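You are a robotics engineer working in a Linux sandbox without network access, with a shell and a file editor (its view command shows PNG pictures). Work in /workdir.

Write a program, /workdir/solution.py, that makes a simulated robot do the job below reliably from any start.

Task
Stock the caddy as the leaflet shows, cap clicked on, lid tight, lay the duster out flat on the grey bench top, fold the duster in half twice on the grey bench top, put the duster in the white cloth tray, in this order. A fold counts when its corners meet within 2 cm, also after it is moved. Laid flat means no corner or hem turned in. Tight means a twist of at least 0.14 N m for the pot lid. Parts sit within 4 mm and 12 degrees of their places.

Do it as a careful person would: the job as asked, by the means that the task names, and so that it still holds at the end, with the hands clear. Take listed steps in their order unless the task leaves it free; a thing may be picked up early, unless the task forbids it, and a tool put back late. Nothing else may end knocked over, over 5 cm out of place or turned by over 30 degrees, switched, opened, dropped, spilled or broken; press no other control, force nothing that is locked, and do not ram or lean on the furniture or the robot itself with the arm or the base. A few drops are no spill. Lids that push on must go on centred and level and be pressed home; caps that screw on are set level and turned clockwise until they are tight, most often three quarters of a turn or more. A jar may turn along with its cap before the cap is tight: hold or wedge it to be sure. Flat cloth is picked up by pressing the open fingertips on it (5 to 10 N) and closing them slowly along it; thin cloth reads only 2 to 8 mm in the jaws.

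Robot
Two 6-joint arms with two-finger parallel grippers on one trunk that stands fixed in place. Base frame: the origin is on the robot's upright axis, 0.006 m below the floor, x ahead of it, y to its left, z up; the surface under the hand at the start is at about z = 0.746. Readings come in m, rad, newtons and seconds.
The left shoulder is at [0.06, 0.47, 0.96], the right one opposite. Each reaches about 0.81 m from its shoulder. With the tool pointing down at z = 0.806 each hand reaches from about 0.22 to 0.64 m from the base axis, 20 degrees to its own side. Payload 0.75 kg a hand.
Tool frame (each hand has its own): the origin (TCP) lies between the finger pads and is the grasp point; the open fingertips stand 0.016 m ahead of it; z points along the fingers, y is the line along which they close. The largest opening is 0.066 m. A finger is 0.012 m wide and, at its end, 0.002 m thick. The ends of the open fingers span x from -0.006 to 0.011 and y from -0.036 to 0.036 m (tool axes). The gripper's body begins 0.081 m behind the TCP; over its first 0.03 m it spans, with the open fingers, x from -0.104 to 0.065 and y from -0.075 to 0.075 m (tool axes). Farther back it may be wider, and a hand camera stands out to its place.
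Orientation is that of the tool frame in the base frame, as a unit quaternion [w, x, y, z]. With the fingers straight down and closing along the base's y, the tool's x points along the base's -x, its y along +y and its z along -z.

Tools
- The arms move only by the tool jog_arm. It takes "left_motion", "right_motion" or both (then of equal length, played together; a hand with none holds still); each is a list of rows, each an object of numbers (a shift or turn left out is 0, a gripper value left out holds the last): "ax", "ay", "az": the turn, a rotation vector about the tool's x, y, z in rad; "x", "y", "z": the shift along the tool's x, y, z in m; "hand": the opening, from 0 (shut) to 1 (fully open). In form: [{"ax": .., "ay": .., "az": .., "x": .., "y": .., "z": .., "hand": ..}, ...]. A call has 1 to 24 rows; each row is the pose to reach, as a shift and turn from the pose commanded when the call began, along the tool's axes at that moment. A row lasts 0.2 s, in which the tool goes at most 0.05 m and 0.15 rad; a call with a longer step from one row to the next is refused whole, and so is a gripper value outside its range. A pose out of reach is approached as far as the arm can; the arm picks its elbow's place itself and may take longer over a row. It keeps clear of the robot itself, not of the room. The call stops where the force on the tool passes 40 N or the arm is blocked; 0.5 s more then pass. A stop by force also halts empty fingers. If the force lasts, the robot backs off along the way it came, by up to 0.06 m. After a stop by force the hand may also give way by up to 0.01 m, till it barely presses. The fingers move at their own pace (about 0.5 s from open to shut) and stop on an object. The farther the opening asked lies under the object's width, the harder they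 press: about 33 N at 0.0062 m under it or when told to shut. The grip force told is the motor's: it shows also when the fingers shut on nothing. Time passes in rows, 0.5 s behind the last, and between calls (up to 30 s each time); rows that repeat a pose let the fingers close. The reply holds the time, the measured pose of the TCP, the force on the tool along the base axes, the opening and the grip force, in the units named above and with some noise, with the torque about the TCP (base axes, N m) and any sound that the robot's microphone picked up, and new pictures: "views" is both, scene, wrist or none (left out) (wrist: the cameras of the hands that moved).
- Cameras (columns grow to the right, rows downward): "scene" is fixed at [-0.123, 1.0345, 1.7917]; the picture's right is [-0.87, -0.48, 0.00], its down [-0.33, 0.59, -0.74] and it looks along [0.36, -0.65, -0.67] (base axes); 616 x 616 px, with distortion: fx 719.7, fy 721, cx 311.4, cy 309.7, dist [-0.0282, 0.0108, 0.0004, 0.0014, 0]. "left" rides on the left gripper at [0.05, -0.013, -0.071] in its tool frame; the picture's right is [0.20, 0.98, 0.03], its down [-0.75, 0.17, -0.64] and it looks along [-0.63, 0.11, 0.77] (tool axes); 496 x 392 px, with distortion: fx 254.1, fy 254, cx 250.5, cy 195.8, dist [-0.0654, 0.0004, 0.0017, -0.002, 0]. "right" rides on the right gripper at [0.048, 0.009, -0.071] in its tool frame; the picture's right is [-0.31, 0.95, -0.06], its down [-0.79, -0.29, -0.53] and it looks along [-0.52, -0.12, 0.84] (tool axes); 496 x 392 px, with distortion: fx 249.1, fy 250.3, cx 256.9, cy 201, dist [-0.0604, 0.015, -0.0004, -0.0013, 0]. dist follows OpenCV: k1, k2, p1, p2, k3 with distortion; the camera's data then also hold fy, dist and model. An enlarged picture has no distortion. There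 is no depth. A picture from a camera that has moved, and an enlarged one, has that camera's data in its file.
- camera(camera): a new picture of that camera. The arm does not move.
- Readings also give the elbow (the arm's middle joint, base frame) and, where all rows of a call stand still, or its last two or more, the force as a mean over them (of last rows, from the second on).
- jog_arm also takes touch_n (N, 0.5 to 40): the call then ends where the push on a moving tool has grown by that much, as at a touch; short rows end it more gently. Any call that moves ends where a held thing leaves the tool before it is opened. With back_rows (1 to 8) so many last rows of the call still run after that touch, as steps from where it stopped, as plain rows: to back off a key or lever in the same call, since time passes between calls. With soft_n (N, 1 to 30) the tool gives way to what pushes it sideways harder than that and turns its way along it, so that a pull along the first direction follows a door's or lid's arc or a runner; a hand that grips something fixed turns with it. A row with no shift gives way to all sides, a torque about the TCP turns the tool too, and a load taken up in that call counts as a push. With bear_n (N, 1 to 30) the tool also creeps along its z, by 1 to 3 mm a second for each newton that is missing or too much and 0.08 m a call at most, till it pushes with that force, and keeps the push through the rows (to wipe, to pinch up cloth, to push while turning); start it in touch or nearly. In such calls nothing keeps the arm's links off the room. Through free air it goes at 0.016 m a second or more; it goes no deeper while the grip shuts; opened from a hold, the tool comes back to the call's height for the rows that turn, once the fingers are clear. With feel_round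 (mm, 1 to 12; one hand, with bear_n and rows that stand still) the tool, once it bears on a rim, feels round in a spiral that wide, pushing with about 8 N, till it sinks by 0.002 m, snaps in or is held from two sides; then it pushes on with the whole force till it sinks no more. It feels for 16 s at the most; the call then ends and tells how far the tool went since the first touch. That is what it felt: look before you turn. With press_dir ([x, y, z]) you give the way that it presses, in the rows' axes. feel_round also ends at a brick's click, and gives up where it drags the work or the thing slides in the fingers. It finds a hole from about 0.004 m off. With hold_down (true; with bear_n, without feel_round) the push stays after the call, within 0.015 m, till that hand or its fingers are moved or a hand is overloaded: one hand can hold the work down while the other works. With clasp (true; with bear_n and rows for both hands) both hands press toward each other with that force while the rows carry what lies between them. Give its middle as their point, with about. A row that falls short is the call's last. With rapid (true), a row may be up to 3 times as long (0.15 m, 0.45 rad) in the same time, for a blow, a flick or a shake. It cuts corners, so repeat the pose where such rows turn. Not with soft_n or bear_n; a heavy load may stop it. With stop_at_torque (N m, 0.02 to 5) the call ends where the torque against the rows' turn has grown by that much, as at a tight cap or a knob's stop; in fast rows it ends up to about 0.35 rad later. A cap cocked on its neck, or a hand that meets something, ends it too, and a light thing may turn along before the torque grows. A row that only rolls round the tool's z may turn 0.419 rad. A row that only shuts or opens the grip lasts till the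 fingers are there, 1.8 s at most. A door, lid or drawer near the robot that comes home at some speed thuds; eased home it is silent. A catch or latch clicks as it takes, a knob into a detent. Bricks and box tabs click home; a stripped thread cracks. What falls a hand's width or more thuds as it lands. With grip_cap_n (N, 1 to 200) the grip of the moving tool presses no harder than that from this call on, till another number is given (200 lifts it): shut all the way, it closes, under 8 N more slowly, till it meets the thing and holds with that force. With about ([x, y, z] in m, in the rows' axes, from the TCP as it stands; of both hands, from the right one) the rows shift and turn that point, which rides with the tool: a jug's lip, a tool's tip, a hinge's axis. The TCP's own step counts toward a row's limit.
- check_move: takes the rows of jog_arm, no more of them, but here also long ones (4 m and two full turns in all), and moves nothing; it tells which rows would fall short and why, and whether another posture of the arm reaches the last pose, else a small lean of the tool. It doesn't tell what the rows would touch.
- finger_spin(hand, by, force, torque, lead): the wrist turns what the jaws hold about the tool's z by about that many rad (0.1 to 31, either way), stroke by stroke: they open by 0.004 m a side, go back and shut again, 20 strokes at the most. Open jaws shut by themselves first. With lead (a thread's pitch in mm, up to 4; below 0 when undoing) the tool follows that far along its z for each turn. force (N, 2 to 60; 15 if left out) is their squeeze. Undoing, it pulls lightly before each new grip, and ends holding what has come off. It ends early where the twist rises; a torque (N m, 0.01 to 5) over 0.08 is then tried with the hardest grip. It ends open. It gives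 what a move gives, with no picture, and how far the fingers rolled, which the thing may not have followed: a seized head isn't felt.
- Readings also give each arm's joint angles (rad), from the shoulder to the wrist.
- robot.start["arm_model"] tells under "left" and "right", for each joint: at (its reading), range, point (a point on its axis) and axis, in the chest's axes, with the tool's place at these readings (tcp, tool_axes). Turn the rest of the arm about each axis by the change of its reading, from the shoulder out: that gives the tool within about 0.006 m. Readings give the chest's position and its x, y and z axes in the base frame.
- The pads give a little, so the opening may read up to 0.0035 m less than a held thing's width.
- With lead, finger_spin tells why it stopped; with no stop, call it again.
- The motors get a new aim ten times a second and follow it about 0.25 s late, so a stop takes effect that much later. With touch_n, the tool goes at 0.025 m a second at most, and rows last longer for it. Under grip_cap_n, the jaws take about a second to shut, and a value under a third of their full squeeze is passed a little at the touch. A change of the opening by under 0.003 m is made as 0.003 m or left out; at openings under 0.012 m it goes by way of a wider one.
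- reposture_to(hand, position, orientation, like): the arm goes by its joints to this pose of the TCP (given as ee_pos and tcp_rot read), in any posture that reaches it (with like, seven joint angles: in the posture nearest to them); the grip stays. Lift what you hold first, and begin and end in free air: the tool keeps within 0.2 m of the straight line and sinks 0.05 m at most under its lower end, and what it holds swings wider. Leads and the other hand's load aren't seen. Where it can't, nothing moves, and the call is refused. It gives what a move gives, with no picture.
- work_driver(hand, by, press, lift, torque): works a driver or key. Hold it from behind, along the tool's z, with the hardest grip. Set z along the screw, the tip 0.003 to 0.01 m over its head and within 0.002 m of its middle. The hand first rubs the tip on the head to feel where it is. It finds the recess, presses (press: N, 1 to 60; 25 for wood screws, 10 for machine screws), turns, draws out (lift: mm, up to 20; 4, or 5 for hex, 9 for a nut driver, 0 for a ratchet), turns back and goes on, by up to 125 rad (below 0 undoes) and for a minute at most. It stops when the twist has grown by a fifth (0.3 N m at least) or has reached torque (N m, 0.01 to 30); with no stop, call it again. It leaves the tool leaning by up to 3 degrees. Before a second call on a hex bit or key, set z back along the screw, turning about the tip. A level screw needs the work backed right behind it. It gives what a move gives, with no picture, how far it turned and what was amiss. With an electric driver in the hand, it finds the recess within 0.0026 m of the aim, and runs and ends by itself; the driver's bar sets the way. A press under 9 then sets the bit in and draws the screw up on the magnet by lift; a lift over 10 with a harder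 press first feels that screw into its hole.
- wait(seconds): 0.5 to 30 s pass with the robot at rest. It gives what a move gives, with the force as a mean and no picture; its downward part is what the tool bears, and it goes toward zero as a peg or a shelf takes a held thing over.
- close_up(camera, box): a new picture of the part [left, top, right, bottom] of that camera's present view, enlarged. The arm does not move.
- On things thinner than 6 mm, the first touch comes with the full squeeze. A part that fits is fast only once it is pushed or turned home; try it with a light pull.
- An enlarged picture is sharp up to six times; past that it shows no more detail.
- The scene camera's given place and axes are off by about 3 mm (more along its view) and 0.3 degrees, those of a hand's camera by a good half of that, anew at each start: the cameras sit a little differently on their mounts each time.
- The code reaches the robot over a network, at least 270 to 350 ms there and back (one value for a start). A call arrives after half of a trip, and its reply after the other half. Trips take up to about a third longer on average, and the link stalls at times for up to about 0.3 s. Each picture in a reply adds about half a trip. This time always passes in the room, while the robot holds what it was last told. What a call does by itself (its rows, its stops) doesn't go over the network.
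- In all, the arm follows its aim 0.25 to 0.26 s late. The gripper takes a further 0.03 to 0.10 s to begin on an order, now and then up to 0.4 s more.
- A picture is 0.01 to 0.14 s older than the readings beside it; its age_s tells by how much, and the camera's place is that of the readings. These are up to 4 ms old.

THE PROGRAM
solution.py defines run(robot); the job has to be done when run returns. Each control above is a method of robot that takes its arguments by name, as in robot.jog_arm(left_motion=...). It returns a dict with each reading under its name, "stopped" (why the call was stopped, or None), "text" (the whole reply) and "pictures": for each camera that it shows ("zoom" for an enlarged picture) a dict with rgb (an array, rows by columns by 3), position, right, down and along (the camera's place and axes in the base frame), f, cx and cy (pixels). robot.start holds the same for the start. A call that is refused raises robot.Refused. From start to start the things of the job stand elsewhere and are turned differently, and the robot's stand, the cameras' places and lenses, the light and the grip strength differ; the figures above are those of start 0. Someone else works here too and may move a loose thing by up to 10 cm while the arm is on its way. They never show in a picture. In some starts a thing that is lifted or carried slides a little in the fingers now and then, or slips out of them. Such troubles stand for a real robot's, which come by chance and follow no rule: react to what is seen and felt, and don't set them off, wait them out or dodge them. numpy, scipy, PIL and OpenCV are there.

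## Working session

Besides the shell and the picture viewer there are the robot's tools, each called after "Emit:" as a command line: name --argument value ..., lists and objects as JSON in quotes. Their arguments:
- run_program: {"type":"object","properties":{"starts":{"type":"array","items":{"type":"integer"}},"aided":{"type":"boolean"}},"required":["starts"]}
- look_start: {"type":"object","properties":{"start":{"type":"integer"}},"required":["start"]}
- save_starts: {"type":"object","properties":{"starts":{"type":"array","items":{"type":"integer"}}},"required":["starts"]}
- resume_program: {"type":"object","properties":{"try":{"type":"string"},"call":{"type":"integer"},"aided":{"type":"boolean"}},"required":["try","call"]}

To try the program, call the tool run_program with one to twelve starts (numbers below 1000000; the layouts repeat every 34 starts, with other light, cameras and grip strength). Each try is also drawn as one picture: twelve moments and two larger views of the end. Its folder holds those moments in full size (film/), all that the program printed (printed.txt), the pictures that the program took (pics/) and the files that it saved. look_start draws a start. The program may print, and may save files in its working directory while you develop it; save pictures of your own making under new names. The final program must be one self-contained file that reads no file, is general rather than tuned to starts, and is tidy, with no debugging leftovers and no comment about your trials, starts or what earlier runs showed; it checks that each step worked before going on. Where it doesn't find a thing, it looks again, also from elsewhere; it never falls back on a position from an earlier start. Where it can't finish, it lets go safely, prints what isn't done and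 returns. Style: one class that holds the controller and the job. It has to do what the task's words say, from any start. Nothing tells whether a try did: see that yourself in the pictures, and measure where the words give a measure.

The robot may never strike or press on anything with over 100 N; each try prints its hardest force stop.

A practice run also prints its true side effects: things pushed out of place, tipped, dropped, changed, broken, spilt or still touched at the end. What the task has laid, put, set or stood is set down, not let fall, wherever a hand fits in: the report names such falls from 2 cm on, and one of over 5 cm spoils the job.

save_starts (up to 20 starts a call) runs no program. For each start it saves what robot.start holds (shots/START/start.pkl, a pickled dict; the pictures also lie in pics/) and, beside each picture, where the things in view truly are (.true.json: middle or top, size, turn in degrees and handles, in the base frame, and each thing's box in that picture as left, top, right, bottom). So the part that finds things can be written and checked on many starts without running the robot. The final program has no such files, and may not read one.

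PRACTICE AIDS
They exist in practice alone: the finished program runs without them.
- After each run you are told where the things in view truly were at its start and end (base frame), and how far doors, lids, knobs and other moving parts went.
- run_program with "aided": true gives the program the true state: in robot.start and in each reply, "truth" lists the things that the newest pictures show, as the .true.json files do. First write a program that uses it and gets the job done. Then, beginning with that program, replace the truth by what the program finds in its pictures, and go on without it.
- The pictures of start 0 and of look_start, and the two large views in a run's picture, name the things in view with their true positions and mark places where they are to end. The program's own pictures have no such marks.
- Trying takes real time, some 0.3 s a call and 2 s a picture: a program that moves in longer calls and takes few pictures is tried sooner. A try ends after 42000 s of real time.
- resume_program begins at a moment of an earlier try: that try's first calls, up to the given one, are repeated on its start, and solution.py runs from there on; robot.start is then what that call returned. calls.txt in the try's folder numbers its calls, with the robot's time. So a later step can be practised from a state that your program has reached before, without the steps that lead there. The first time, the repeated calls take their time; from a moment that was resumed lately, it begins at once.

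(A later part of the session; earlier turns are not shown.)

View /workdir/tmp/o.png

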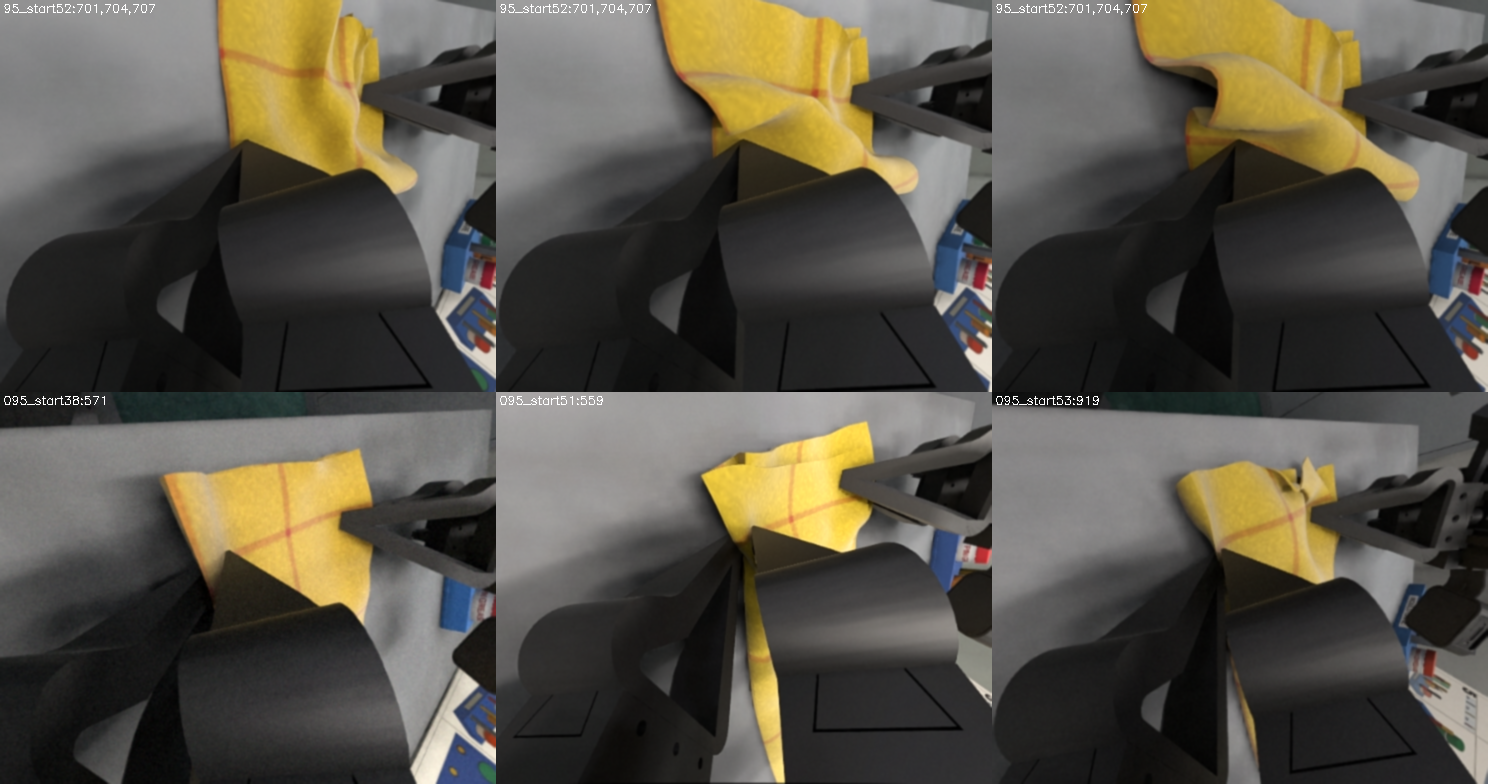

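```bash
cd /workdir && cat > tmp/e1.py <<'EOF'
from dev.ed import *
F='70_cloth.py'
sub(F,'aside = centre - 0.1 * SENSE[hand] * EY','aside = centre - 0.185 * SENSE[hand] * EY')
sub(F,'self.go(goals, {"left": OPENING, "right": 0.022})','self.go(goals, dict.fromkeys(HANDS, OPENING))')
put(F,'sweep','''
    def sweep_rows(self, stops, step):
        """The stances, row by row, that take the fingertips of one or both hands in step through some poses."""
        stops = [{hand: self.tips(hand) for hand in stops[0]}, *stops]
        moves = np.array([[six_of(inverse(a[hand]) @ b[hand]) for hand in a] for a, b in zip(stops, stops[1:])])
        rows = np.r_[0, np.cumsum(np.maximum(length(moves[..., :3]) / 0.12, length(moves[..., 3:]) / step).max(1) + 1e-6)]
        parts = np.interp(self.eased(rows[-1]) * rows[-1], rows, range(len(rows)))
        return [{hand: between(stops[i][hand], stops[i + 1][hand], part - i) for hand in stops[0]}
                for part in parts for i in [min(int(part), len(moves) - 1)]]

    def sweep(self, stops, step=0.02, widths=None, touching=True):
        self.follow(self.joint_rows(self.sweep_rows(stops, step)), widths, touching)
''')
put(F,'pull_out','''
    def pull_out(self, rim):
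        """Draw an end of a heap's loose side toward its corner of the site, and farther if the heap has not opened."""
        inset = 0.035 - 0.02 * np.clip(self.pulls - 1, 0, 2) * EY
        side = self.loose_side() * (-1) ** (self.pulls // 4)
        self.draw_corner(rim, [((rim @ self.site[:3, :3] @ [side, -0.6 * SENSE[hand], 0]).argmax(), self.site_corner(hand, side, inset))
                               for hand in HANDS], self.pulls > 2 and ring_area(rim) < 0.6 * DUSTER_AREA)
''')
sub(F,'''    def draw_corner(self''','''    def loose_side(self):
        """The side of the site where the duster has been stretched least."""
        return -self.hem[2] if self.hem else -1

    def draw_corner(self''')
put(F,'hems','''
    def hems(self, rim, widths):
        """Pairs of corners that may end a hem of one of some widths, the likeliest first.

        A heap is best taken by its near side, and a duster that has been spread by its best hem, if it can be
        the one that hung lowest.  The more pulls have been in vain, the less is asked of a pair, and chance
        keeps a vain choice from lasting.
        """
        options, spread = [], 1.0 if self.hangs else ramp(ring_area(rim) / DUSTER_AREA, 0.62, 0.8)
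        vain = max(self.pulls - (1 if self.hangs else 3), 0) * (len(widths) > 1)
        for first, second in itertools.permutations(rim_corners(rim), 2):
            apart, inward = length(second[0] - first[0]), unit(np.cross(UP, second[0] - first[0]))
            ahead = inward @ self.site[:3, 0]
            beyond = -((rim - first[0]) @ inward).min()
            bent = length(np.linspace(first[0], second[0], 20)[:, None] - rim).min(1).mean()
            as_hem = (first[3] + second[3] + 1.5 * np.exp(-((apart + 0.005 - widths) / 0.022) ** 2).max() - 60 * bent
                      - 0.25 * ahead * self.loose_side() + 0.3 * (1 if apart > 0.31 else min(ahead, 0))
                      + self.random.normal(0, min(0.08 * self.hangs, 0.6) * (len(widths) > 1)))
            score = spread * as_hem + (1 - spread) * (2 * ahead + 1.5 * ramp(apart, 0.22, 0.27) - 1) - 25 * beyond
            if (widths.min() - 0.045 - 0.03 * min(vain, 2) < apart < 0.37 + 0.05 * vain and beyond < 0.06 + 0.02 * vain
                    and score > 0.9 - 0.2 * self.pulls - vain):
                options.append((score, first, second))
                self.note('hem', score, first[0][:2], first[3], second[0][:2], second[3])  #D
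        return [option[1:] for option in sorted(options, key=lambda option: -option[0])]
''')
sub('10_head.py','HEM_INSET = 0.03\n','DUSTER_AREA = DUSTER_SIZE[0] * DUSTER_SIZE[1]\nHEM_INSET = 0.03\n')
sub(F,'''            goal = carry(self.site, [0.11 * side, -SENSE[hand] * (apart / 2 - 0.03), 0])''',
'''            goal = carry(self.hem_line(side, DUSTER_SIZE[int(apart < 0.31)]), [-0.015 * side, -SENSE[hand] * (apart / 2 - 0.03), 0])''')
put(F,'hem_line','''
    def hem_line(self, side, depth=DUSTER_SIZE[0]):
        """Where on a side of the site the held hem is to lie when so much cloth hangs from it."""
        spare = (depth - DUSTER_SIZE[0]) / 2
        return self.site @ pose(np.eye(3), [side * (DUSTER_SIZE[0] + spare - 0.024) / 2 - 0.012 + (side > 0) * 1.2 * spare,
                                            np.clip(-self.site[1, 3], -abs(spare), abs(spare)), 0])
''')
sub(F,'''        span, reached, line = np.clip(self.span() - 0.015, 0.18, 0.27), 0.0, self.hem_line()
''','''        span, widest = np.clip(self.span() - 0.015, 0.18, 0.27), max(self.span() - 0.01, 0.31)
        reached, line = 0.0, self.hem_line(side)
''')
sub(F,'''        while span < 0.31 and self.span()''','''        while span < widest and self.span()''')
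sub(F,'''min(span + 0.015, 0.31), self.span()''','''min(span + 0.015, widest), self.span()''')
put(F,'fling','''
    def fling(self, line, span, depth, back, way, swing_path=SWING):
        """Swing the hanging duster, so that its lower hem lands so far back from a line with its edge pointing on that way."""
        rows = [self.hem_poses(line, span, back + way * lead, depth + rise, 1, -0.15) for lead, rise in swing_path]
        self.sweep(rows[:1], 0.02)
        self.follow(self.joint_rows(rows[1:]), touching=True, rapid=True)
        self.snap('flung', self.site[:3, 3], (0.36, 0.4, 0.1))  #D
''')
sub('10_head.py','SIDE_DEPTH =','WHIP = [(-0.15, 0.0), (-0.075, -0.005), (-0.013, -0.003), (-0.092, -0.034), (-0.087, -0.105), (-0.115, -0.14)]\nSIDE_DEPTH =')
put(F,'lay_hem','''
    def lay_hem(self, line, span, stops):
        """Bring the held hem by way of some stops down to a line, its corners trailing outward, and stroke them out."""
        self.sweep([*(self.hem_poses(line, span, *stop) for stop in [*stops, (0.0, 0.028, 0.1, 0.25)]),
                    self.hem_poses(line, span - 0.024, 0.012, 0.01, 0, 0.15), self.hem_poses(line, span, 0.0, 0.004, 0)], 0.012)
        self.snap('down', line[:3, 3], (0.3, span + 0.1, 0.02))  #D
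        ends, side = self.hem_poses(line, span, 0.0, 0.0, 0), self.hem[2]
        ways = {hand: unit(side * line[:3, 0] - SENSE[hand] * line[:3, 1]) for hand in HANDS}
        self.stroke(ends, np.r_[0, np.linspace(0, 0.042, 7), 0.042], 3.0, ways)
        self.sweep([self.raised(ends, 0.07, ways, 0.021)], touching=False)
''')
put(F,'spread','''
    def spread(self, rim):
        """Hang the duster by a hem and draw it over the site; a heap with no hem is pulled wider."""
        grips = self.reach_hem(rim, DUSTER_SIZE[:2]) if self.hangs or self.pulls > 1 else self.pull_out(rim)
        if not grips:
            return
        self.folds, self.hangs, self.pulls = 0, self.hangs + 1, 0
        span = self.hang(rim, *grips)
        depth = DUSTER_SIZE[int(span < 0.26)]
        line = self.hem_line(grips[2], depth)
        self.note('LAY', depth, self.hangs % 2 == 0)  #D
        self.fling(line, span, depth, depth - 0.024, 1, SWING if self.hangs % 2 else WHIP)
        self.lay_hem(line, span, LAYING)

    def straighten_strip(self, rim):
        """Hang the once folded duster by a long side and lay it down again."""
        grips = self.reach_hem(rim, DUSTER_SIZE[1:2])
        if grips:
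            before, (stances, _, side) = self.place["duster"], grips
            line = self.hem_line(side)
            self.lay_hem(line, self.hang(rim, *grips), LAYING)
            turned = about_z(bearing(line[:, 1]) - bearing((stances["left"] - stances["right"])[:, 3]))
            self.place["duster"] = pose(turned @ before[:3, :3], carry(line, -side * DUSTER_SIZE[0] / 4 * EX))
            self.pulls += 1
''')
sub('10_head.py','SIDE_DEPTH =','''# The hands' way down to a hem's place: how far back, how high, how much the duster hangs, the twist.
LAYING = [(0.14, 0.13, 1.0), (0.09, 0.08, 0.85, 0.18), (0.025, 0.055, 0.5, 0.18)]
SIDE_DEPTH =''')
put(F,'fold_lengthwise','''
    def fold_lengthwise(self, rim):
        """Hang the duster by a long hem, lay the other half down the other way up, and the held half back over it."""
        grips = self.reach_hem(rim, DUSTER_SIZE[1:2])
        if not grips:
            return
        span, side = self.hang(rim, *grips), grips[2]
        for _ in range(3):
            self.fling(self.hem_line(side), span, DUSTER_SIZE[0], 0.015, -1)
            self.sweep([self.hem_poses(self.hem_line(side), span, 0.22, 0.09, 1, -0.12)], 0.016)
            self.check_hold(HANDS)
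            guess = self.hem_line(side) @ pose(np.eye(3), -0.055 * side * EX)
            line = self.track(guess, side, DUSTER_SIZE[1], 0.06)
            if line is not None:
                break
        else:
            line = guess
        for stops in ([(0.16, 0.11, 1), (0.1, 0.11, 0.7), (0.05, 0.09, 0.4, 0.1)], [(0.012, 0.06, 0.3, 0.18)]):
            self.sweep([self.hem_poses(line, span, *stop) for stop in stops], 0.016)
            found = self.track(line, side, DUSTER_SIZE[1], 0.04)
            line = line if found is None else found
        self.lay_hem(line @ pose(np.eye(3), 0.011 * side * EX), span, [])
        self.place["duster"] = line @ pose(about_z(-side * np.pi / 2), -side * DUSTER_SIZE[0] / 4 * EX)
        self.folds, self.pulls = 1, 0
''')
sub(F,'def track(self, line, side, width, doubt, cameras):','def track(self, line, side, width, doubt):')
sub(F,'''        views, found = [], []
        for camera in cameras:
            views.append(self.look(camera, carry(line, box_corners((0.24, width + 0.14, 0))) if camera == "scene" else None))
''','''        views, found = [self.look("scene", carry(line, box_corners((0.24, width + 0.14, 0)))), *map(self.look, HANDS)], []
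''')
sub(F,'''            self.sweep([opened("right", 0.03, 0.025, 0.005), opened("right", 0.02, 0.05), opened("right", -deeper, 0.0)],
                       0.008, {"right": widths[0]})
''','''            self.sweep([opened("right", 0.035, 0.035, 0.005)], 0.012, {"right": widths[0]})
            self.press(self.sweep_rows([opened("right", 0.03, 0.045), opened("right", 0.02, 0.05), opened("right", -deeper, 0.0)], 0.008),
                       widths[0], 2.0 + 200 * deeper)
''')
sub(F,'''    def fold_across(self''','''    def overhang(self, hand, corner):
        """How far a strip's end stands out beyond the fingers that hold it near a corner."""
        ahead = np.arange(-0.045, 0.012, 0.001)
        grid = carry(corner, ahead[:, None, None] * EX + np.outer(np.arange(0.008, 0.03, 0.002), SENSE[hand] * EY) + 0.005 * UP)
        covered = np.median(self.cloth_chart([self.look(hand)], grid), 1) > 0.3
        return carry(inverse(corner), self.tips(hand)[:3, 3])[0] - (ahead[covered.argmax()] if covered.any() else -0.01)

    def fold_across(self''')
sub(F,'''        self.take_sides(corners)
''','''        self.take_sides(corners)
        ends = {hand: self.overhang(hand, corners[hand]) for hand in HANDS}
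        self.note('ends', ends, self.own(), self.tips('left')[:3, 3] * 1000)  #D
''')
sub(F,'''self.track(end, 1, DUSTER_SIZE[0] / 2, 0.04, ("scene", *HANDS))''','''self.track(end, 1, DUSTER_SIZE[0] / 2, 0.04)''')
sub(F,'''pose(np.eye(3), [-0.002, 0.001, 0]) @ inverse(end)
        corners = {hand: move @ corner for hand, corner in corners.items()}''','''pose(np.eye(3), [-0.002, 0.006, 0]) @ inverse(end)
        corners = {hand: move @ corners[hand] @ pose(np.eye(3), (END_INSET - ends[hand]) * EX) for hand in HANDS}''')
sub(F,'(half - 0.023)','(half - END_INSET)')
sub('10_head.py','HEM_INSET = 0.03\n','HEM_INSET, END_INSET = 0.03, 0.023\n')
sub(F,'np.arange(-4, 5) * 0.025, np.arange(-2, 3) * 0.15','np.arange(-7, 8) * 0.025, np.arange(-3, 4) * 0.15')
sub(F,'''            elif self.lies_square(rim, 0):''','''            elif self.folds == 1 and self.pulls < 3 and ring_area(rim) < 0.56 * DUSTER_AREA:
                self.straighten_strip(rim)
            elif self.lies_square(rim, 0):''')
EOF
cp -r src src_bak_095b; python tmp/e1.py && python build.py - && cat dev/util.py tmp/k3.py && tmp/n.sh '095_start42' 'site|FAILED|towed|now' | cut -c1-250 | head -20; tmp/n.sh '095_start53' '.' | tail -22 | cut -c1-300
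```

```text
unused: {'return_caddy', 'prepare', 'tighten_lid', 'achieve', 'stock', 'fold_duster', 'put_away', 'clear_site'} {'on_level'}
import sys,glob,json,pickle;sys.path[:0]=['/workdir/dev','/workdir/tmp']
from lib import *
from mont import mont
def views(run):
    """call number -> (view loader, log entry)"""
    run=sorted(glob.glob(f'/workdir/runs/{run}*'),key=len)[0];log=pickle.load(open(run+'/log.pkl','rb'))
    fs=sorted(glob.glob(run+'/pics/*.png'),key=lambda f:int(f.split('/')[-1].split('_')[0]));ls=[l for l in log if l['control'] in('camera','close_up')]
    fs=fs[len(fs)-len(ls):]
    return {l['n']:(f,l) for f,l in zip(fs,ls)}
def load(e):
    f,l=e;p=json.load(open(f[:-3]+'json'));p['rgb']=cv2.imread(f)[...,::-1];return make_view(p,l['frame'],l['grey'])
def state(run,name=''):
    run=sorted(glob.glob(f'/workdir/runs/{run}*'),key=len)[0];f=sorted(glob.glob(f'{run}/state_*{name}.pkl'),key=lambda f:int(f.split('state_')[1].split('_')[0]))[-1]
    j=Dev.__new__(Dev);j.__dict__.update(pickle.load(open(f,'rb')));j.note=print;return j
def bgr(im): return (im*150).clip(0,255).astype(np.uint8)[...,::-1].copy()
def topdown(v,c,half=.25,cell=.001): return bgr(sample(v['image'],project(v,level_grid(np.array(c),half,cell)[::-1,::-1].transpose(1,0,2))))
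"""dry run of the cloth moves with an ideal arm"""
from dev.util import *
import lib
class Dry(Dev):
    def play(s,aims,widths=None,**k):
        n=max(map(len,aims.values()))
        for i in range(n):
            for h,p in aims.items():
                q=p[min(i,len(p)-1)]+s.sag[h]-s.going[h]*FRICTION_LAG;s.w['jump']=max(s.w['jump'],np.abs(q-s.q[h]).max());s.q[h]=q;s.aim[h]=p[min(i,len(p)-1)]
                s.w['room']=min(s.w['room'],joint_room(q));s.w['clear']=min(s.w['clear'],s.clearance(h,q,.03,('duster','bench')))
                s.w['low']=min(s.w['low'],carry(s.tool(h),hand_points(.01)[hand_points(.01)[:,2]<0])[:,2].min()-s.level)
            s.w['gap']=min(s.w['gap'],s.hand_gap({}))
        return dict(stopped=None,whole=True,text='')
    def take_aim(s,st,rim): s.hover_over(s.raised(st,.03,{h:t[:3,2] for h,t in st.items()},-.1),OPENING);return st
    def width(s,h): return .003
    def span(s): return min(Dev.span(s),s.full)
    def track(s,line,*a): return line
    def snap(s,*a):0
    def peek(s,*a):0
    def note(s,*a):0
    def mark(s,*a):0
    def over(s):
        c=s.site[:3,3];s.go({h:s.outlook(h,c-.1*SENSE[h]*EY,.4,SENSE[h]*np.pi/2-bearing(c-.1*SENSE[h]*EY-SHOULDER[h])) for h in HANDS},{})
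def trial(r,name,f):
    j=state(r,'site');del j.note;j.__class__=Dry;j.__dict__.update(hangs=1,pulls=0,smoothed=[],turned_over=False,random=np.random.default_rng(0));j.w=dict(jump=0,room=9,clear=9,low=9,gap=9)
    try: j.over();f(j);j.over();e=''
    except Exception as x: e=repr(x)[:50]
    w=j.w
    if e or w['jump']>.4 or w['room']<-.08 or w['clear']<.005 or w['gap']<.015 or w['low']<0 or len(sys.argv)<3: print(r,name,{k:round(float(v),3) for k,v in w.items()},e)
def lay(j,k,turned,over,fold=False):
    c=carry(j.site@pose(about_z(np.pi/2*turned),turned*np.array([.02,np.clip(-j.site[1,3],-.04,.04),0])),box_corners(DUSTER_SIZE)[:4]);rim=even_ring(c);C=rim_corners(rim)
    H=[(a,b) for a,b in zip(C,C[1:]+C[:1])];h=max(H,key=lambda h:unit(np.cross(UP,h[1][0]-h[0][0]))@heading(k*np.pi/2));j.hems=lambda *a:[h];j.full=length(h[0][0]-h[1][0])-.052
    j.fold_lengthwise(rim) if fold else j.spread(rim)
    if j.pulls: raise KeyError('pull')
if __name__=='__main__':
  for r in sys.argv[1:]:
    for k in range(4):
        for turned in (0,1):
            for over in (0,): trial(r,f'hem {"near right far left".split()[k]} turned{turned} over{over}',lambda j:lay(j,k,turned,over))
            if (k+turned)%2==0: trial(r,f'fold {k}',lambda j:lay(j,k,turned,0,True))
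    for a in range(8):
        trial(r,f'pin {a}',lambda j:(setattr(j,'pulls',3),j.pull_out(even_ring(carry(j.site,box_corners((.17,.19,0))[:4]+.04*heading(a*np.pi/4))))))
== 095_start42
[151 250.6] FAILED stock ('lid',) the lid is not where it was
[598 1061.1] site -8.2121 [ 0. 0.13 -0. ] [ 0.42 -0.14 0.74] 0.1
[604 1080.0] towed can [ 0. 0.13 -0. ] [-3. 8.1 -0.73] [ 8.2 -6.1 -3.5]
[614 1088.2] now [0.52 0.23 0.74] [('can', 0.804, 0, -3.0), ('oil', 0.803, 0, -74.0), ('cap', 0.847, 0, 95.0), ('lid', 0.803, 0, -98.0), ('pot', 0.779, 0, -113.0), ('cadd
[614 1088.2] site -6.9235 [0. 0. 0.] [ 0.42 -0.14 0.74] 0.1
[614 1088.2] MARK site real 1198 cpu 45
[715 1265.1] FAILED fold_duster () there is no room for the second fold
[721 1272.7] FAILED fold_duster () there is no room for the second fold
[727 1280.4] FAILED fold_duster () there is no room for the second fold
[733 1287.9] FAILED fold_duster () there is no room for the second fold
[739 1295.5] FAILED fold_duster () there is no room for the second fold
[745 1303.0] FAILED fold_duster () there is no room for the second fold
[751 1310.6] FAILED fold_duster () there is no room for the second fold
[757 1318.5] FAILED fold_duster () there is no room for the second fold
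 [ 0. , 0. , 1. , 0.74],
 [ 0. , 0. , 0. , 1. ]]),) a way leads out of reach
[977 1730.2] search_caddy [0.59] True [0.59 0.32 0.74]
[978 1730.2] search_caddy [0.11] False [0.51 0.34 0.77]
[979 1730.2] search_caddy [0.57] True [0.59 0.32 0.74]
[980 1730.2] search_caddy [0.1] False [0.55 0.34 0.76]
[983 1739.2] track [0.18] True [-0.11 -0.46 -0. ] ([-0.9, 0.1, -0.0], -80.0, 0)
[986 1745.3] closed left lid 0.0459
[986 1745.3] FAILED return_caddy (array([[ 0.32, 0.95, 0. , 0.59],
 [-0.95, 0.32, 0. , 0.19],
 [ 0. , 0. , 1. , 0.74],
 [ 0. , 0. , 0. , 1. ]]),) a way leads out of reach
[986 1745.3] Traceback (most recent call last):
 File "solution.py", line 2930, in run
 try: experiment(job)
 ~~~~~~~~~~^^^^^
 File "solution.py", line 2950, in experiment
 j.achieve(j.fold_duster,tries=8);j.mark('folded');j.achieve(j.put_away,tries=2);j.mark('away');j.achieve(j.return_caddy,j.home,tries=2);j.mark('end')
 ~~~~~~~~~^^^^^^^^^^^^^^^^^^^^^^^^^^^^^^^
 File "solution.py", line 2797, in achieve
 raise RuntimeError(trouble)
RuntimeError: a way leads out of reach
```

```bash
cd /workdir && tmp/n.sh '095_start53' '.' | grep -A14 'MARK away' | cut -c1-300; tmp/n.sh '095_start53' 'site |towed|now' | cut -c1-200; sed -i 's/c-.1\*SENSE/c-.185*SENSE/g' tmp/k3.py; cat > tmp/t1.py <<'EOF'
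from dev.util import *
import time
for r in ('095_start38','095_start49','095_start51','095_start53','095_start54'):
    j=state(r,'turned');W=views(r);notes=open(f'runs/{r}/notes.txt').read().split('\n')
    k=[int(l[1:].split()[0]) for l in notes if 'SNAP right' in l][0];kl=[int(l[1:].split()[0]) for l in notes if 'SNAP left' in l and int(l[1:].split()[0])<k][-1]
    own=np.array(j.own())/1000+j.level*UP;near=own[own[:,0].argsort()[:2]].mean(0);far=own[own[:,0].argsort()[2:]].mean(0);R=about_z(bearing(far-near));near[2]=j.level
    for h,n in (('left',kl),('right',k)):
        c=pose(R,near-(h=='right')*.136*R[:,1]);j.q=W[n][1]['q'];j.look=lambda *a:load(W[n]);j.truth.update({t['name']:t for t in W[n][1]['reply']['truth']})
        o=np.array(j.own())/1000;o=o[o[:,0].argsort()[:2]]
        print(r,h,round(j.overhang(h,c)*1000),((j.tips(h)[:3,3]-o)@R*1000)[:,:2].round().tolist(),(carry(inverse(c),j.tips(h)[:3,3])*1000).round())
j=state('095_start42','seen');t=time.time();print(j.folding_place(),time.time()-t)
EOF
PYTHONPATH=$PYTHONPATH:. python tmp/t1.py; python tmp/k3.py 095_start37 095_start42 095_start53 2>&1 | cut -c1-200
```

```text
[965 1706.1] MARK away real 3242 cpu 72
[967 1713.1] track [0.17] True [-0.12 -0.2 0. ] ([-1.0, 0.4, 0.0], -80.0, 0)
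[970 1719.8] closed left lid 0.0459
[970 1719.8] FAILED return_caddy (array([[ 0.32, 0.95, 0. , 0.59],
 [-0.95, 0.32, 0. , 0.19],
 [ 0. , 0. , 1. , 0.74],
 [ 0. , 0. , 0. , 1. ]]),) a way leads out of reach
[977 1730.2] search_caddy [0.59] True [0.59 0.32 0.74]
[978 1730.2] search_caddy [0.11] False [0.51 0.34 0.77]
[979 1730.2] search_caddy [0.57] True [0.59 0.32 0.74]
[980 1730.2] search_caddy [0.1] False [0.55 0.34 0.76]
[983 1739.2] track [0.18] True [-0.11 -0.46 -0. ] ([-0.9, 0.1, -0.0], -80.0, 0)
[986 1745.3] closed left lid 0.0459
[986 1745.3] FAILED return_caddy (array([[ 0.32, 0.95, 0. , 0.59],
 [-0.95, 0.32, 0. , 0.19],
== 095_start53
[559 960.2] site -2.4736 [ 0.01 0.13 -0. ] [ 0.44 -0.08 0.74] 0.1
[565 978.2] towed can [ 0.01 0.13 -0. ] [ 1.09 4.5 -2.82] [ 7.6 -7.1 -1.5]
[575 986.2] now [0.59 0.32 0.74] [('can', 0.797, 0, -13.0), ('oil', 0.796, 0, 40.0), ('cap', 0.84, 0, -178.0), ('lid', 0.796, 0, -116.0), ('pot', 0.772, 0, -123.0), ('cad
[575 986.2] site -1.3855 [0. 0. 0.] [ 0.44 -0.08 0.74] 0.1
[575 986.2] MARK site real 1085 cpu 45
[904 1584.0] >> jog_arm stopped in row 5 (right hand): the force on the tool passed its limit at 42 N (the readings are from after the stop); the commanded pose is now th
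095_start38 left 36 [[37.0, -13.0], [35.0, -13.0]] [ 24. -28.   7.]
095_start38 right 33 [[37.0, -98.0], [36.0, -98.0]] [24. 23.  7.]
095_start49 left 37 [[36.0, -16.0], [36.0, -17.0]] [ 25. -22.   4.]
095_start49 right 36 [[34.0, -98.0], [33.0, -98.0]] [22. 32.  7.]
095_start51 left 27 [[29.0, -18.0], [16.0, -11.0]] [ 16. -20.   5.]
095_start51 right 29 [[44.0, -105.0], [31.0, -97.0]] [30. 30.  6.]
095_start53 left 33 [[37.0, -8.0], [27.0, -21.0]] [ 20. -21.   5.]
095_start53 right 33 [[37.0, -91.0], [29.0, -108.0]] [20. 27.  8.]
095_start54 left 28 [[34.0, -11.0], [25.0, -21.0]] [ 19. -24.   6.]
095_start54 right 33 [[37.0, -99.0], [29.0, -108.0]] [23. 24.  7.]
095_start37 hem right turned0 over0 {'jump': 0.145, 'room': 0.255, 'clear': 0.036, 'low': 0.015, 'gap': 0.236} KeyError('pull')
095_start37 hem right turned1 over0 {'jump': 0.315, 'room': 0.027, 'clear': 0.023, 'low': -0.01, 'gap': 0.064} 
095_start37 fold 1 {'jump': 0.236, 'room': 0.027, 'clear': 0.024, 'low': -0.01, 'gap': 0.064} 
095_start37 hem far turned0 over0 {'jump': 0.3, 'room': -0.078, 'clear': 0.035, 'low': -0.003, 'gap': 0.087} 
095_start37 fold 2 {'jump': 0.307, 'room': -0.078, 'clear': 0.035, 'low': -0.003, 'gap': 0.087} 
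095_start37 hem far turned1 over0 {'jump': 0.31, 'room': -0.08, 'clear': 0.025, 'low': -0.011, 'gap': 0.08} 
095_start37 hem left turned0 over0 {'jump': 0.149, 'room': 0.255, 'clear': 0.041, 'low': 0.014, 'gap': 0.238} KeyError('pull')
095_start37 hem left turned1 over0 {'jump': 0.315, 'room': 0.025, 'clear': 0.02, 'low': -0.011, 'gap': 0.074} 
095_start37 fold 3 {'jump': 0.254, 'room': 0.025, 'clear': 0.02, 'low': -0.011, 'gap': 0.074} 
095_start42 hem right turned0 over0 {'jump': 0.166, 'room': 0.062, 'clear': 0.055, 'low': 0.016, 'gap': 0.249} KeyError('pull')
095_start42 hem right turned1 over0 {'jump': 0.156, 'room': 0.062, 'clear': 0.025, 'low': 0.016, 'gap': 0.199} KeyError('pull')
095_start42 fold 1 {'jump': 0.156, 'room': 0.062, 'clear': 0.025, 'low': 0.016, 'gap': 0.199} KeyError('pull')
095_start42 hem far turned0 over0 {'jump': 0.317, 'room': -0.087, 'clear': 0.001, 'low': -0.003, 'gap': 0.123} 
095_start42 fold 2 {'jump': 0.3, 'room': -0.082, 'clear': 0.013, 'low': -0.015, 'gap': 0.123} 
095_start42 hem far turned1 over0 {'jump': 0.31, 'room': -0.081, 'clear': -0.007, 'low': -0.003, 'gap': 0.083} 
095_start42 hem left turned0 over0 {'jump': 0.315, 'room': 0.004, 'clear': 0.005, 'low': -0.001, 'gap': 0.027} 
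095_start42 hem left turned1 over0 {'jump': 0.177, 'room': 0.062, 'clear': 0.012, 'low': 0.012, 'gap': 0.227} KeyError('pull')
095_start42 fold 3 {'jump': 0.177, 'room': 0.062, 'clear': 0.012, 'low': 0.012, 'gap': 0.227} KeyError('pull')
095_start42 pin 0 {'jump': 0.16, 'room': 0.015, 'clear': 0.056, 'low': -0.01, 'gap': 0.073} 
095_start42 pin 1 {'jump': 0.165, 'room': 0.062, 'clear': 0.043, 'low': -0.006, 'gap': 0.062} 
095_start42 pin 2 {'jump': 0.151, 'room': 0.062, 'clear': 0.059, 'low': -0.001, 'gap': 0.052} 
095_start42 pin 5 {'jump': 0.183, 'room': 0.062, 'clear': 0.04, 'low': -0.004, 'gap': 0.02} 
095_start42 pin 6 {'jump': 0.198, 'room': 0.062, 'clear': 0.033, 'low': -0.007, 'gap': 0.086} 
095_start42 pin 7 {'jump': 0.198, 'room': 0.062, 'clear': 0.033, 'low': -0.007, 'gap': 0.087} 
095_start53 hem right turned0 over0 {'jump': 0.166, 'room': 0.256, 'clear': 0.066, 'low': 0.015, 'gap': 0.245} KeyError('pull')
095_start53 hem right turned1 over0 {'jump': 0.149, 'room': 0.256, 'clear': 0.037, 'low': 0.015, 'gap': 0.196} KeyError('pull')
095_start53 fold 1 {'jump': 0.149, 'room': 0.256, 'clear': 0.037, 'low': 0.015, 'gap': 0.196} KeyError('pull')
095_start53 hem far turned0 over0 {'jump': 0.315, 'room': -0.082, 'clear': 0.036, 'low': 0.001, 'gap': 0.104} 
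095_start53 fold 2 {'jump': 0.304, 'room': -0.085, 'clear': 0.019, 'low': 0.001, 'gap': 0.104} 
095_start53 hem far turned1 over0 {'jump': 0.311, 'room': -0.081, 'clear': 0.023, 'low': -0.014, 'gap': 0.107} 
095_start53 hem left turned1 over0 {'jump': 0.315, 'room': 0.048, 'clear': 0.022, 'low': -0.011, 'gap': 0.053} 
095_start53 fold 3 {'jump': 0.262, 'room': 0.048, 'clear': 0.022, 'low': -0.011, 'gap': 0.053} 
095_start53 pin 0 {'jump': 0.146, 'room': 0.087, 'clear': 0.098, 'low': -0.005, 'gap': 0.063} 
095_start53 pin 1 {'jump': 0.156, 'room': 0.128, 'clear': 0.097, 'low': -0.001, 'gap': 0.052} 
095_start53 pin 6 {'jump': 0.129, 'room': 0.099, 'clear': 0.053, 'low': -0.001, 'gap': 0.049} 
095_start53 pin 7 {'jump': 0.14, 'room': 0.091, 'clear': 0.053, 'low': -0.001, 'gap': 0.05} Traceback (most recent call last):
  File "/workdir/tmp/t1.py", line 11, in <module>
    j=state('095_start42','seen');t=time.time();print(j.folding_place(),time.time()-t)
                                                      ~~~~~~~~~~~~~~~^^
  File "/workdir/dev/lib.py", line 2594, in folding_place
    raise RuntimeError("there is no room for the second fold")
RuntimeError: there is no room for the second fold
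```

```bash
cd /workdir && cat > tmp/t2.py <<'EOF'
from dev.util import *
j=state('095_start42','seen');self=j
for n,f in j.place.items(): print(n,f[:2,3],round(bearing(f[:,0]),2))
size=np.array([DUSTER_SIZE[1], DUSTER_SIZE[0] / 2, 0]);O=[]
for x, y, yaw in itertools.product(np.arange(0.39, 0.55, 0.03), np.arange(-7, 3) * 0.025, np.arange(-4, 5) * 0.15):
            frame = pose(about_z(yaw), [x, y, self.level])
            corners = {hand: frame @ pose(np.eye(3), size * [-0.5, -0.5 * SENSE[hand], 0]) for hand in HANDS}
            postures = [(hand, self.posture(hand, tips @ pose(np.eye(3), -TIPS))) for angle in np.linspace(0, np.pi, 7)
                        for hand, tips in self.side_holds(corners, angle, *np.cos(angle) ** 8 * np.array([0.035, 0.005])).items()]
            rim = carry(frame, even_ring(box_corners(size)[:4], 0.034))
            room = min(self.bench_margin(rim).min(), *(distance_to(name, place, rim).min() for name, place in self.place.items() if name != "duster"))
            spare = min(joint_room(q) for _, q in postures)
            gap = [min(self.clearance(hand, q, 0.03, ("duster", "bench")) for hand, q in postures if hand==h) for h in HANDS]
            O.append((min(room-.006,(spare+.05)/5,min(gap)-.004),x,y,yaw,room,spare,*gap))
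print(np.array(sorted(O)[::-1][:14]).round(3).tolist())
EOF
PYTHONPATH=$PYTHONPATH:. python tmp/t2.py | sed 's/\], /\n/g'; ls runs/095_start42/film | tail -3; python tmp/show.py 1 900 $(ls runs/095_start42/film/* | tail -1)
```

```text
caddy [0.52 0.23] -1.34
leaflet [0.64 0.07] -1.57
duster [ 0.38 -0.14] 1.64
tray [ 0.66 -0.58] 1.44
rest [ 0.38 -0.62] 1.0
can [0.52 0.3 ] -1.34
oil [0.54 0.24] -1.34
pot [0.55 0.18] -1.34
cap [0.52 0.3 ] -1.34
lid [0.55 0.18] -1.34
brush [0.48 0.29] -1.34
rod [0.49 0.23] -1.34
stone [0.5  0.17] -1.34
[[-0.004, 0.42, -0.1, 0.0, 0.002, 0.081, 0.007, 0.056
[-0.005, 0.42, -0.075, 0.0, 0.005, 0.108, -0.001, 0.056
[-0.007, 0.42, -0.075, 0.45, 0.004, -0.083, -0.001, 0.019
[-0.007, 0.42, -0.125, 0.0, -0.001, 0.027, 0.023, 0.056
[-0.007, 0.45, -0.1, 0.15, -0.001, -0.059, 0.006, 0.036
[-0.007, 0.45, -0.175, 0.3, 0.014, -0.087, 0.044, 0.065
[-0.009, 0.42, -0.075, 0.15, 0.009, -0.088, -0.005, 0.041
[-0.009, 0.45, -0.075, 0.45, -0.003, -0.074, -0.003, -0.005
[-0.009, 0.45, -0.1, 0.45, -0.003, -0.058, -0.003, -0.001
[-0.009, 0.45, -0.125, 0.15, 0.003, -0.095, 0.02, 0.053
[-0.009, 0.45, -0.125, 0.45, -0.003, -0.088, 0.009, 0.008
[-0.009, 0.42, -0.05, 0.45, 0.007, -0.045, -0.005, 0.018
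[-0.01, 0.45, -0.1, 0.0, 0.005, -0.007, -0.006, 0.058
[-0.01, 0.42, -0.15, 0.3, -0.004, -0.084, 0.014, 0.068]]
09_908s.png
10_1089s.png
11_1320s.png
```

View /workdir/tmp/o.png

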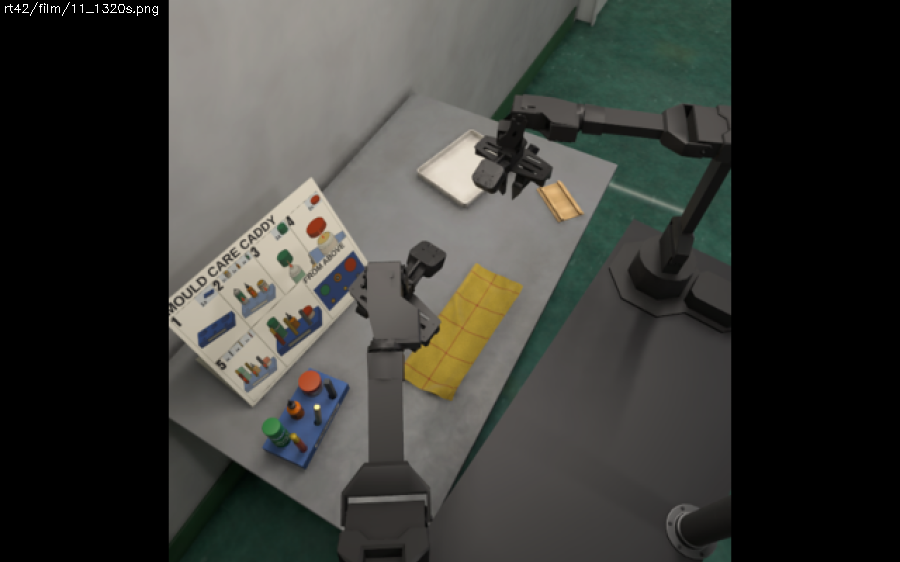

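```bash
cd /workdir && tmp/n.sh '095_start53' '^\[(89[6-9]|90[0-9]|91[0-2]) ' | cut -c1-330; cat > tmp/t3.py <<'EOF'
from dev.util import *
r='095_start53';j=state(r,'turned');log=pickle.load(open(f'runs/{r}/log.pkl','rb'))
for e in log:
    if 899<=e['n']<=906:
        j.q=e['q'];print(e['n'],e['control'],{k:len(v) for k,v in e['args'].items()},[carry(e['tool'][h],TIPS) for h in HANDS],e['reply'].get('right_wrist_force'),e['reply'].get('left_wrist_force'),j.q['right'],j.clearance('right',j.q['right'],skip=('duster','bench')),j.hand_gap({}))
EOF
PYTHONPATH=$PYTHONPATH:. python tmp/t3.py
```

```text
== 095_start53
[896 1564.1] cloth area 0.512 sides [363. 139. 361. 137.] dent 11 | (0.51, 21) [[290, 33, 6], [637, 50, 2], [623, 36, 5], [279, 16, 3]] ('GAP', [20, 20, 347, 344, 333, 35
[896 1564.1] MARK seen real 2904 cpu 66
[896 1564.1] folding place 0.0353 [ 0.47 -0.03] 0.0
[896 1564.1] MARK turned real 2905 cpu 67
[898 1570.8] aim left [ 2.14 -2.72] 1.0
[899 1570.8] aim right [1.28 3.15] 0.9842
[904 1584.0] >> jog_arm stopped in row 5 (right hand): the force on the tool passed its limit at 42 N (the readings are from after the stop); the commanded pose is now th
[907 1588.9] SNAP left [[293, 33, 10], [625, 53, 2], [610, 39, 4], [280, 15, 4]] 0.0266 11 [-1.9 6.5 6. ] 0.0022
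[910 1593.6] SNAP left [[289, 31, 14], [625, 53, 2], [610, 39, 4], [277, 14, 2]] 0.0266 125 [-2.2 4.6 4.4]
[912 1597.3] SNAP left [[279, 22, 17], [625, 53, 2], [610, 39, 4], [272, 9, 2]] 0.0266 114 [ 5.5 0.1 -0.7]
899 camera {'camera': 5} [array([0.32, 0.08, 0.84]), array([ 0.34, -0.16,  0.84])] None None [ 0.48  0.42  2.    1.03  0.97 -0.49] 0.12190479709842977 0.2520864327907684
900 jog_arm {'right_motion': 13} [array([0.32, 0.08, 0.84]), array([ 0.33, -0.07,  0.92])] [-2.3, -2.2, 0.4] [5.3, -3.0, -2.0] [ 0.74  0.27  1.8   0.81  0.84 -0.8 ] 0.10071558464323832 0.18533426487847682
901 jog_arm {'right_motion': 12} [array([0.32, 0.08, 0.84]), array([0.31, 0.  , 0.79])] [-0.2, 0.5, 1.7] [4.7, -3.0, -2.3] [ 0.96  0.59  1.8   1.18  0.4  -1.81] 0.05180991255643061 0.07871480952880966
902 jog_arm {'right_motion': 4} [array([0.32, 0.08, 0.84]), array([0.31, 0.01, 0.76])] [-1.6, -1.2, 2.0] [3.9, -2.8, -3.3] [ 0.96  0.67  1.79  1.35  0.37 -1.99] 0.05130851295522543 0.08352880578029184
903 jog_arm {'right_motion': 4} [array([0.32, 0.08, 0.84]), array([0.31, 0.  , 0.74])] [-1.7, -1.3, 2.6] [3.8, -3.6, -3.2] [ 0.96  0.7   1.79  1.42  0.36 -2.07] 0.05068660755119164 0.08833910835056705
904 jog_arm {'right_motion': 8} [array([0.32, 0.08, 0.84]), array([0.31, 0.  , 0.74])] [0.1, 0.1, 3.6] [-1.7, 0.4, 1.4] [ 0.96  0.71  1.79  1.42  0.38 -2.08] 0.04937046361937322 0.08789879321664025
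905 jog_arm {'left_motion': 8} [array([0.31, 0.04, 0.75]), array([0.31, 0.  , 0.74])] [0.6, 1.1, 2.2] [-1.8, 2.6, 1.5] [ 0.96  0.71  1.79  1.42  0.38 -2.08] 0.04944428112133126 0.046097456154001244
906 jog_arm {'left_motion': 7} [array([0.31, 0.01, 0.75]), array([0.31, 0.  , 0.74])] [0.0, 1.9, 0.6] [-1.9, 6.5, 6.0] [ 0.96  0.71  1.79  1.42  0.38 -2.08] 0.049381204938448886 0.031126470520093416
```

```bash
cd /workdir && cat > tmp/e2.py <<'EOF'
from dev.ed import *
F='70_cloth.py'
sub(F,'''room = min(self.bench_margin(rim).min(), *(distance_to(name, place, rim).min() for name, place in self.place.items()
                                                       if name != "duster"))''','''room = min(self.bench_margin(rim).min() + 0.012,
                       *(distance_to(name, place, rim).min() for name, place in self.place.items() if name != "duster"))''')
sub(F,'np.arange(0.42, 0.52, 0.015)','np.arange(0.405, 0.52, 0.015)')
sub(F,'''for later in [self.ease(hand, shifted(tool, shift), width, skip)] if later is not None
''','''for later in [self.ease(hand, shifted(tool, shift), width, skip)] if later is not None
                   and joint_room(self.posture(hand, shifted(tool, shift + TOW_LAG * unit(shift)))) > -0.06
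''')
sub(F,'shift + 0.025 * unit(shift)','shift + TOW_LAG * unit(shift)')
sub('10_head.py','TOW_AT = {"can": 0.054, "lid": 0.006}','TOW_AT, TOW_LAG = {"can": 0.054, "lid": 0.006}, 0.025')
sub(F,'via, middle + 0.07 * way])','via, middle + 0.07 * way + 0.008 * np.cross(UP, way)])')
sub(F,'''        for _ in range(8):
            rim = self.see_in_tray''','''        for attempt in range(8):
            rim = self.see_in_tray''')
sub(F,'TRAY_SIZE).max() < -0.006:','TRAY_SIZE).max() < (0.0 if self.mishaps or attempt > 4 else -0.006):')
put(F,'clear_site','''
    def clear_site(self):
        """Choose where the duster is to be spread, and draw the caddy aside while it is in the way."""
        self.park(self.caddy_corners())
        self.find_tray()
        if self.caddy_home is None:
            self.caddy_home = self.place["caddy"]
        for left in range(3, -1, -1):
            tow = self.choose_site(self.tows() if left else ())
            if not tow:
                return
            self.tow_caddy(*tow)
''')
sub(F,'def return_caddy(self, home):','def return_caddy(self):')
sub(F,'self.caddy_corners(home)','self.caddy_corners(self.caddy_home)')
sub('30_control.py','        self.site = None\n','        self.caddy_home = None\n        self.site = None\n')
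put('90_job.py','achieve','''
    def achieve(self, step, tries):
        """Do a step, again if something goes wrong."""
        for self.mishaps in range(tries):
            try:
                if self.mishaps:
                    self.recover()
                return step()
            except (RuntimeError, self.robot.Refused) as error:
                self.note('FAILED', getattr(step, '__name__', None) or step.args, error)  #D
                trouble = error
        raise RuntimeError(trouble)
''')
open('src/90_job.py','a').write('''
    def withdraw(self):
        """Set down what the hands still hold and take them clear of the work."""
        self.recover()
        for hand in HANDS:
            if self.held[hand]:
                self.put_aside(hand)
        self.park(np.vstack([self.extent(name) for name in self.place] or [self.level * UP]))

    def steps(self):
        """The job's steps in their order: what is to be done, the method for it and its number of tries."""
        yield "find the things", self.prepare, 4
        for name in SEATS:
            yield f"put the {name} in its place", functools.partial(self.stock, name), 14
            if name == "lid":
                yield "tighten the lid", self.tighten_lid, 4
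        yield "make room for the duster", self.clear_site, 4
        yield "lay out and fold the duster", self.fold_duster, 12
        yield "put the duster in the tray", self.put_away, 5
        yield "put the caddy back", self.return_caddy, 2

    def work(self):
        steps = list(self.steps())
        try:
            while steps:
                self.achieve(*steps[0][1:])
                self.mark({13: 'cal', 7: 'tight', 4: 'stocked', 3: 'site', 2: 'folded', 1: 'away', 0: 'end'}.get(len(steps) - 1, 'part'))  #D
                del steps[0]
        except Exception as error:
            self.note(traceback.format_exc())  #D
            print(f"Stopped: {error}. Not done: {'; '.join(step[0] for step in steps)}.")
        try:
            self.achieve(self.withdraw, 3)
        except RuntimeError as error:
            print(f"The hands are not clear: {error}.")


def run(robot):
    Job(robot).work()
''')
EOF
python tmp/e2.py; python dev/show.py on_level | head; cat > tmp/y4.py <<'EOF'
def experiment(j):
    V['limit']=2700
    if j.seated:
        S=list(j.steps());j.steps=lambda:S[-3 if j.site is not None else -4:]
        j.mark=lambda n,m=j.mark:(j.__dict__.pop('steps',0),j.__dict__.pop('mark',0),m(n))
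    j.work()
EOF
python build.py tmp/y4.py; PYTHONPATH=$PYTHONPATH:. python tmp/t1.py | tail -4; grep -n "FAILED" tmp/seq.py
```

```text
def on_level(view, pixels, height):
    lines = sight_lines(view, pixels)
    return view["eye"] + lines * (height - view["eye"][2]) / np.minimum(lines[..., 2:], -1e-3)
unused: {'work'} {'on_level'}
[[ 1.   -0.    0.    0.42]
 [ 0.    1.    0.   -0.12]
 [ 0.    0.    1.    0.74]
 [ 0.    0.    0.    1.  ]] 2.0146398544311523
14:        elif 'FAILED fold' in l: act+='X'
```

```bash
cd /workdir && python - <<'EOF'
from dev.ed import *
sub('20_vision.py','''def on_level(view, pixels, height):
    lines = sight_lines(view, pixels)
    return view["eye"] + lines * (height - view["eye"][2]) / np.minimum(lines[..., 2:], -1e-3)


''','')
EOF
python build.py tmp/y4.py
```

```text
unused: {'work'} set()
```

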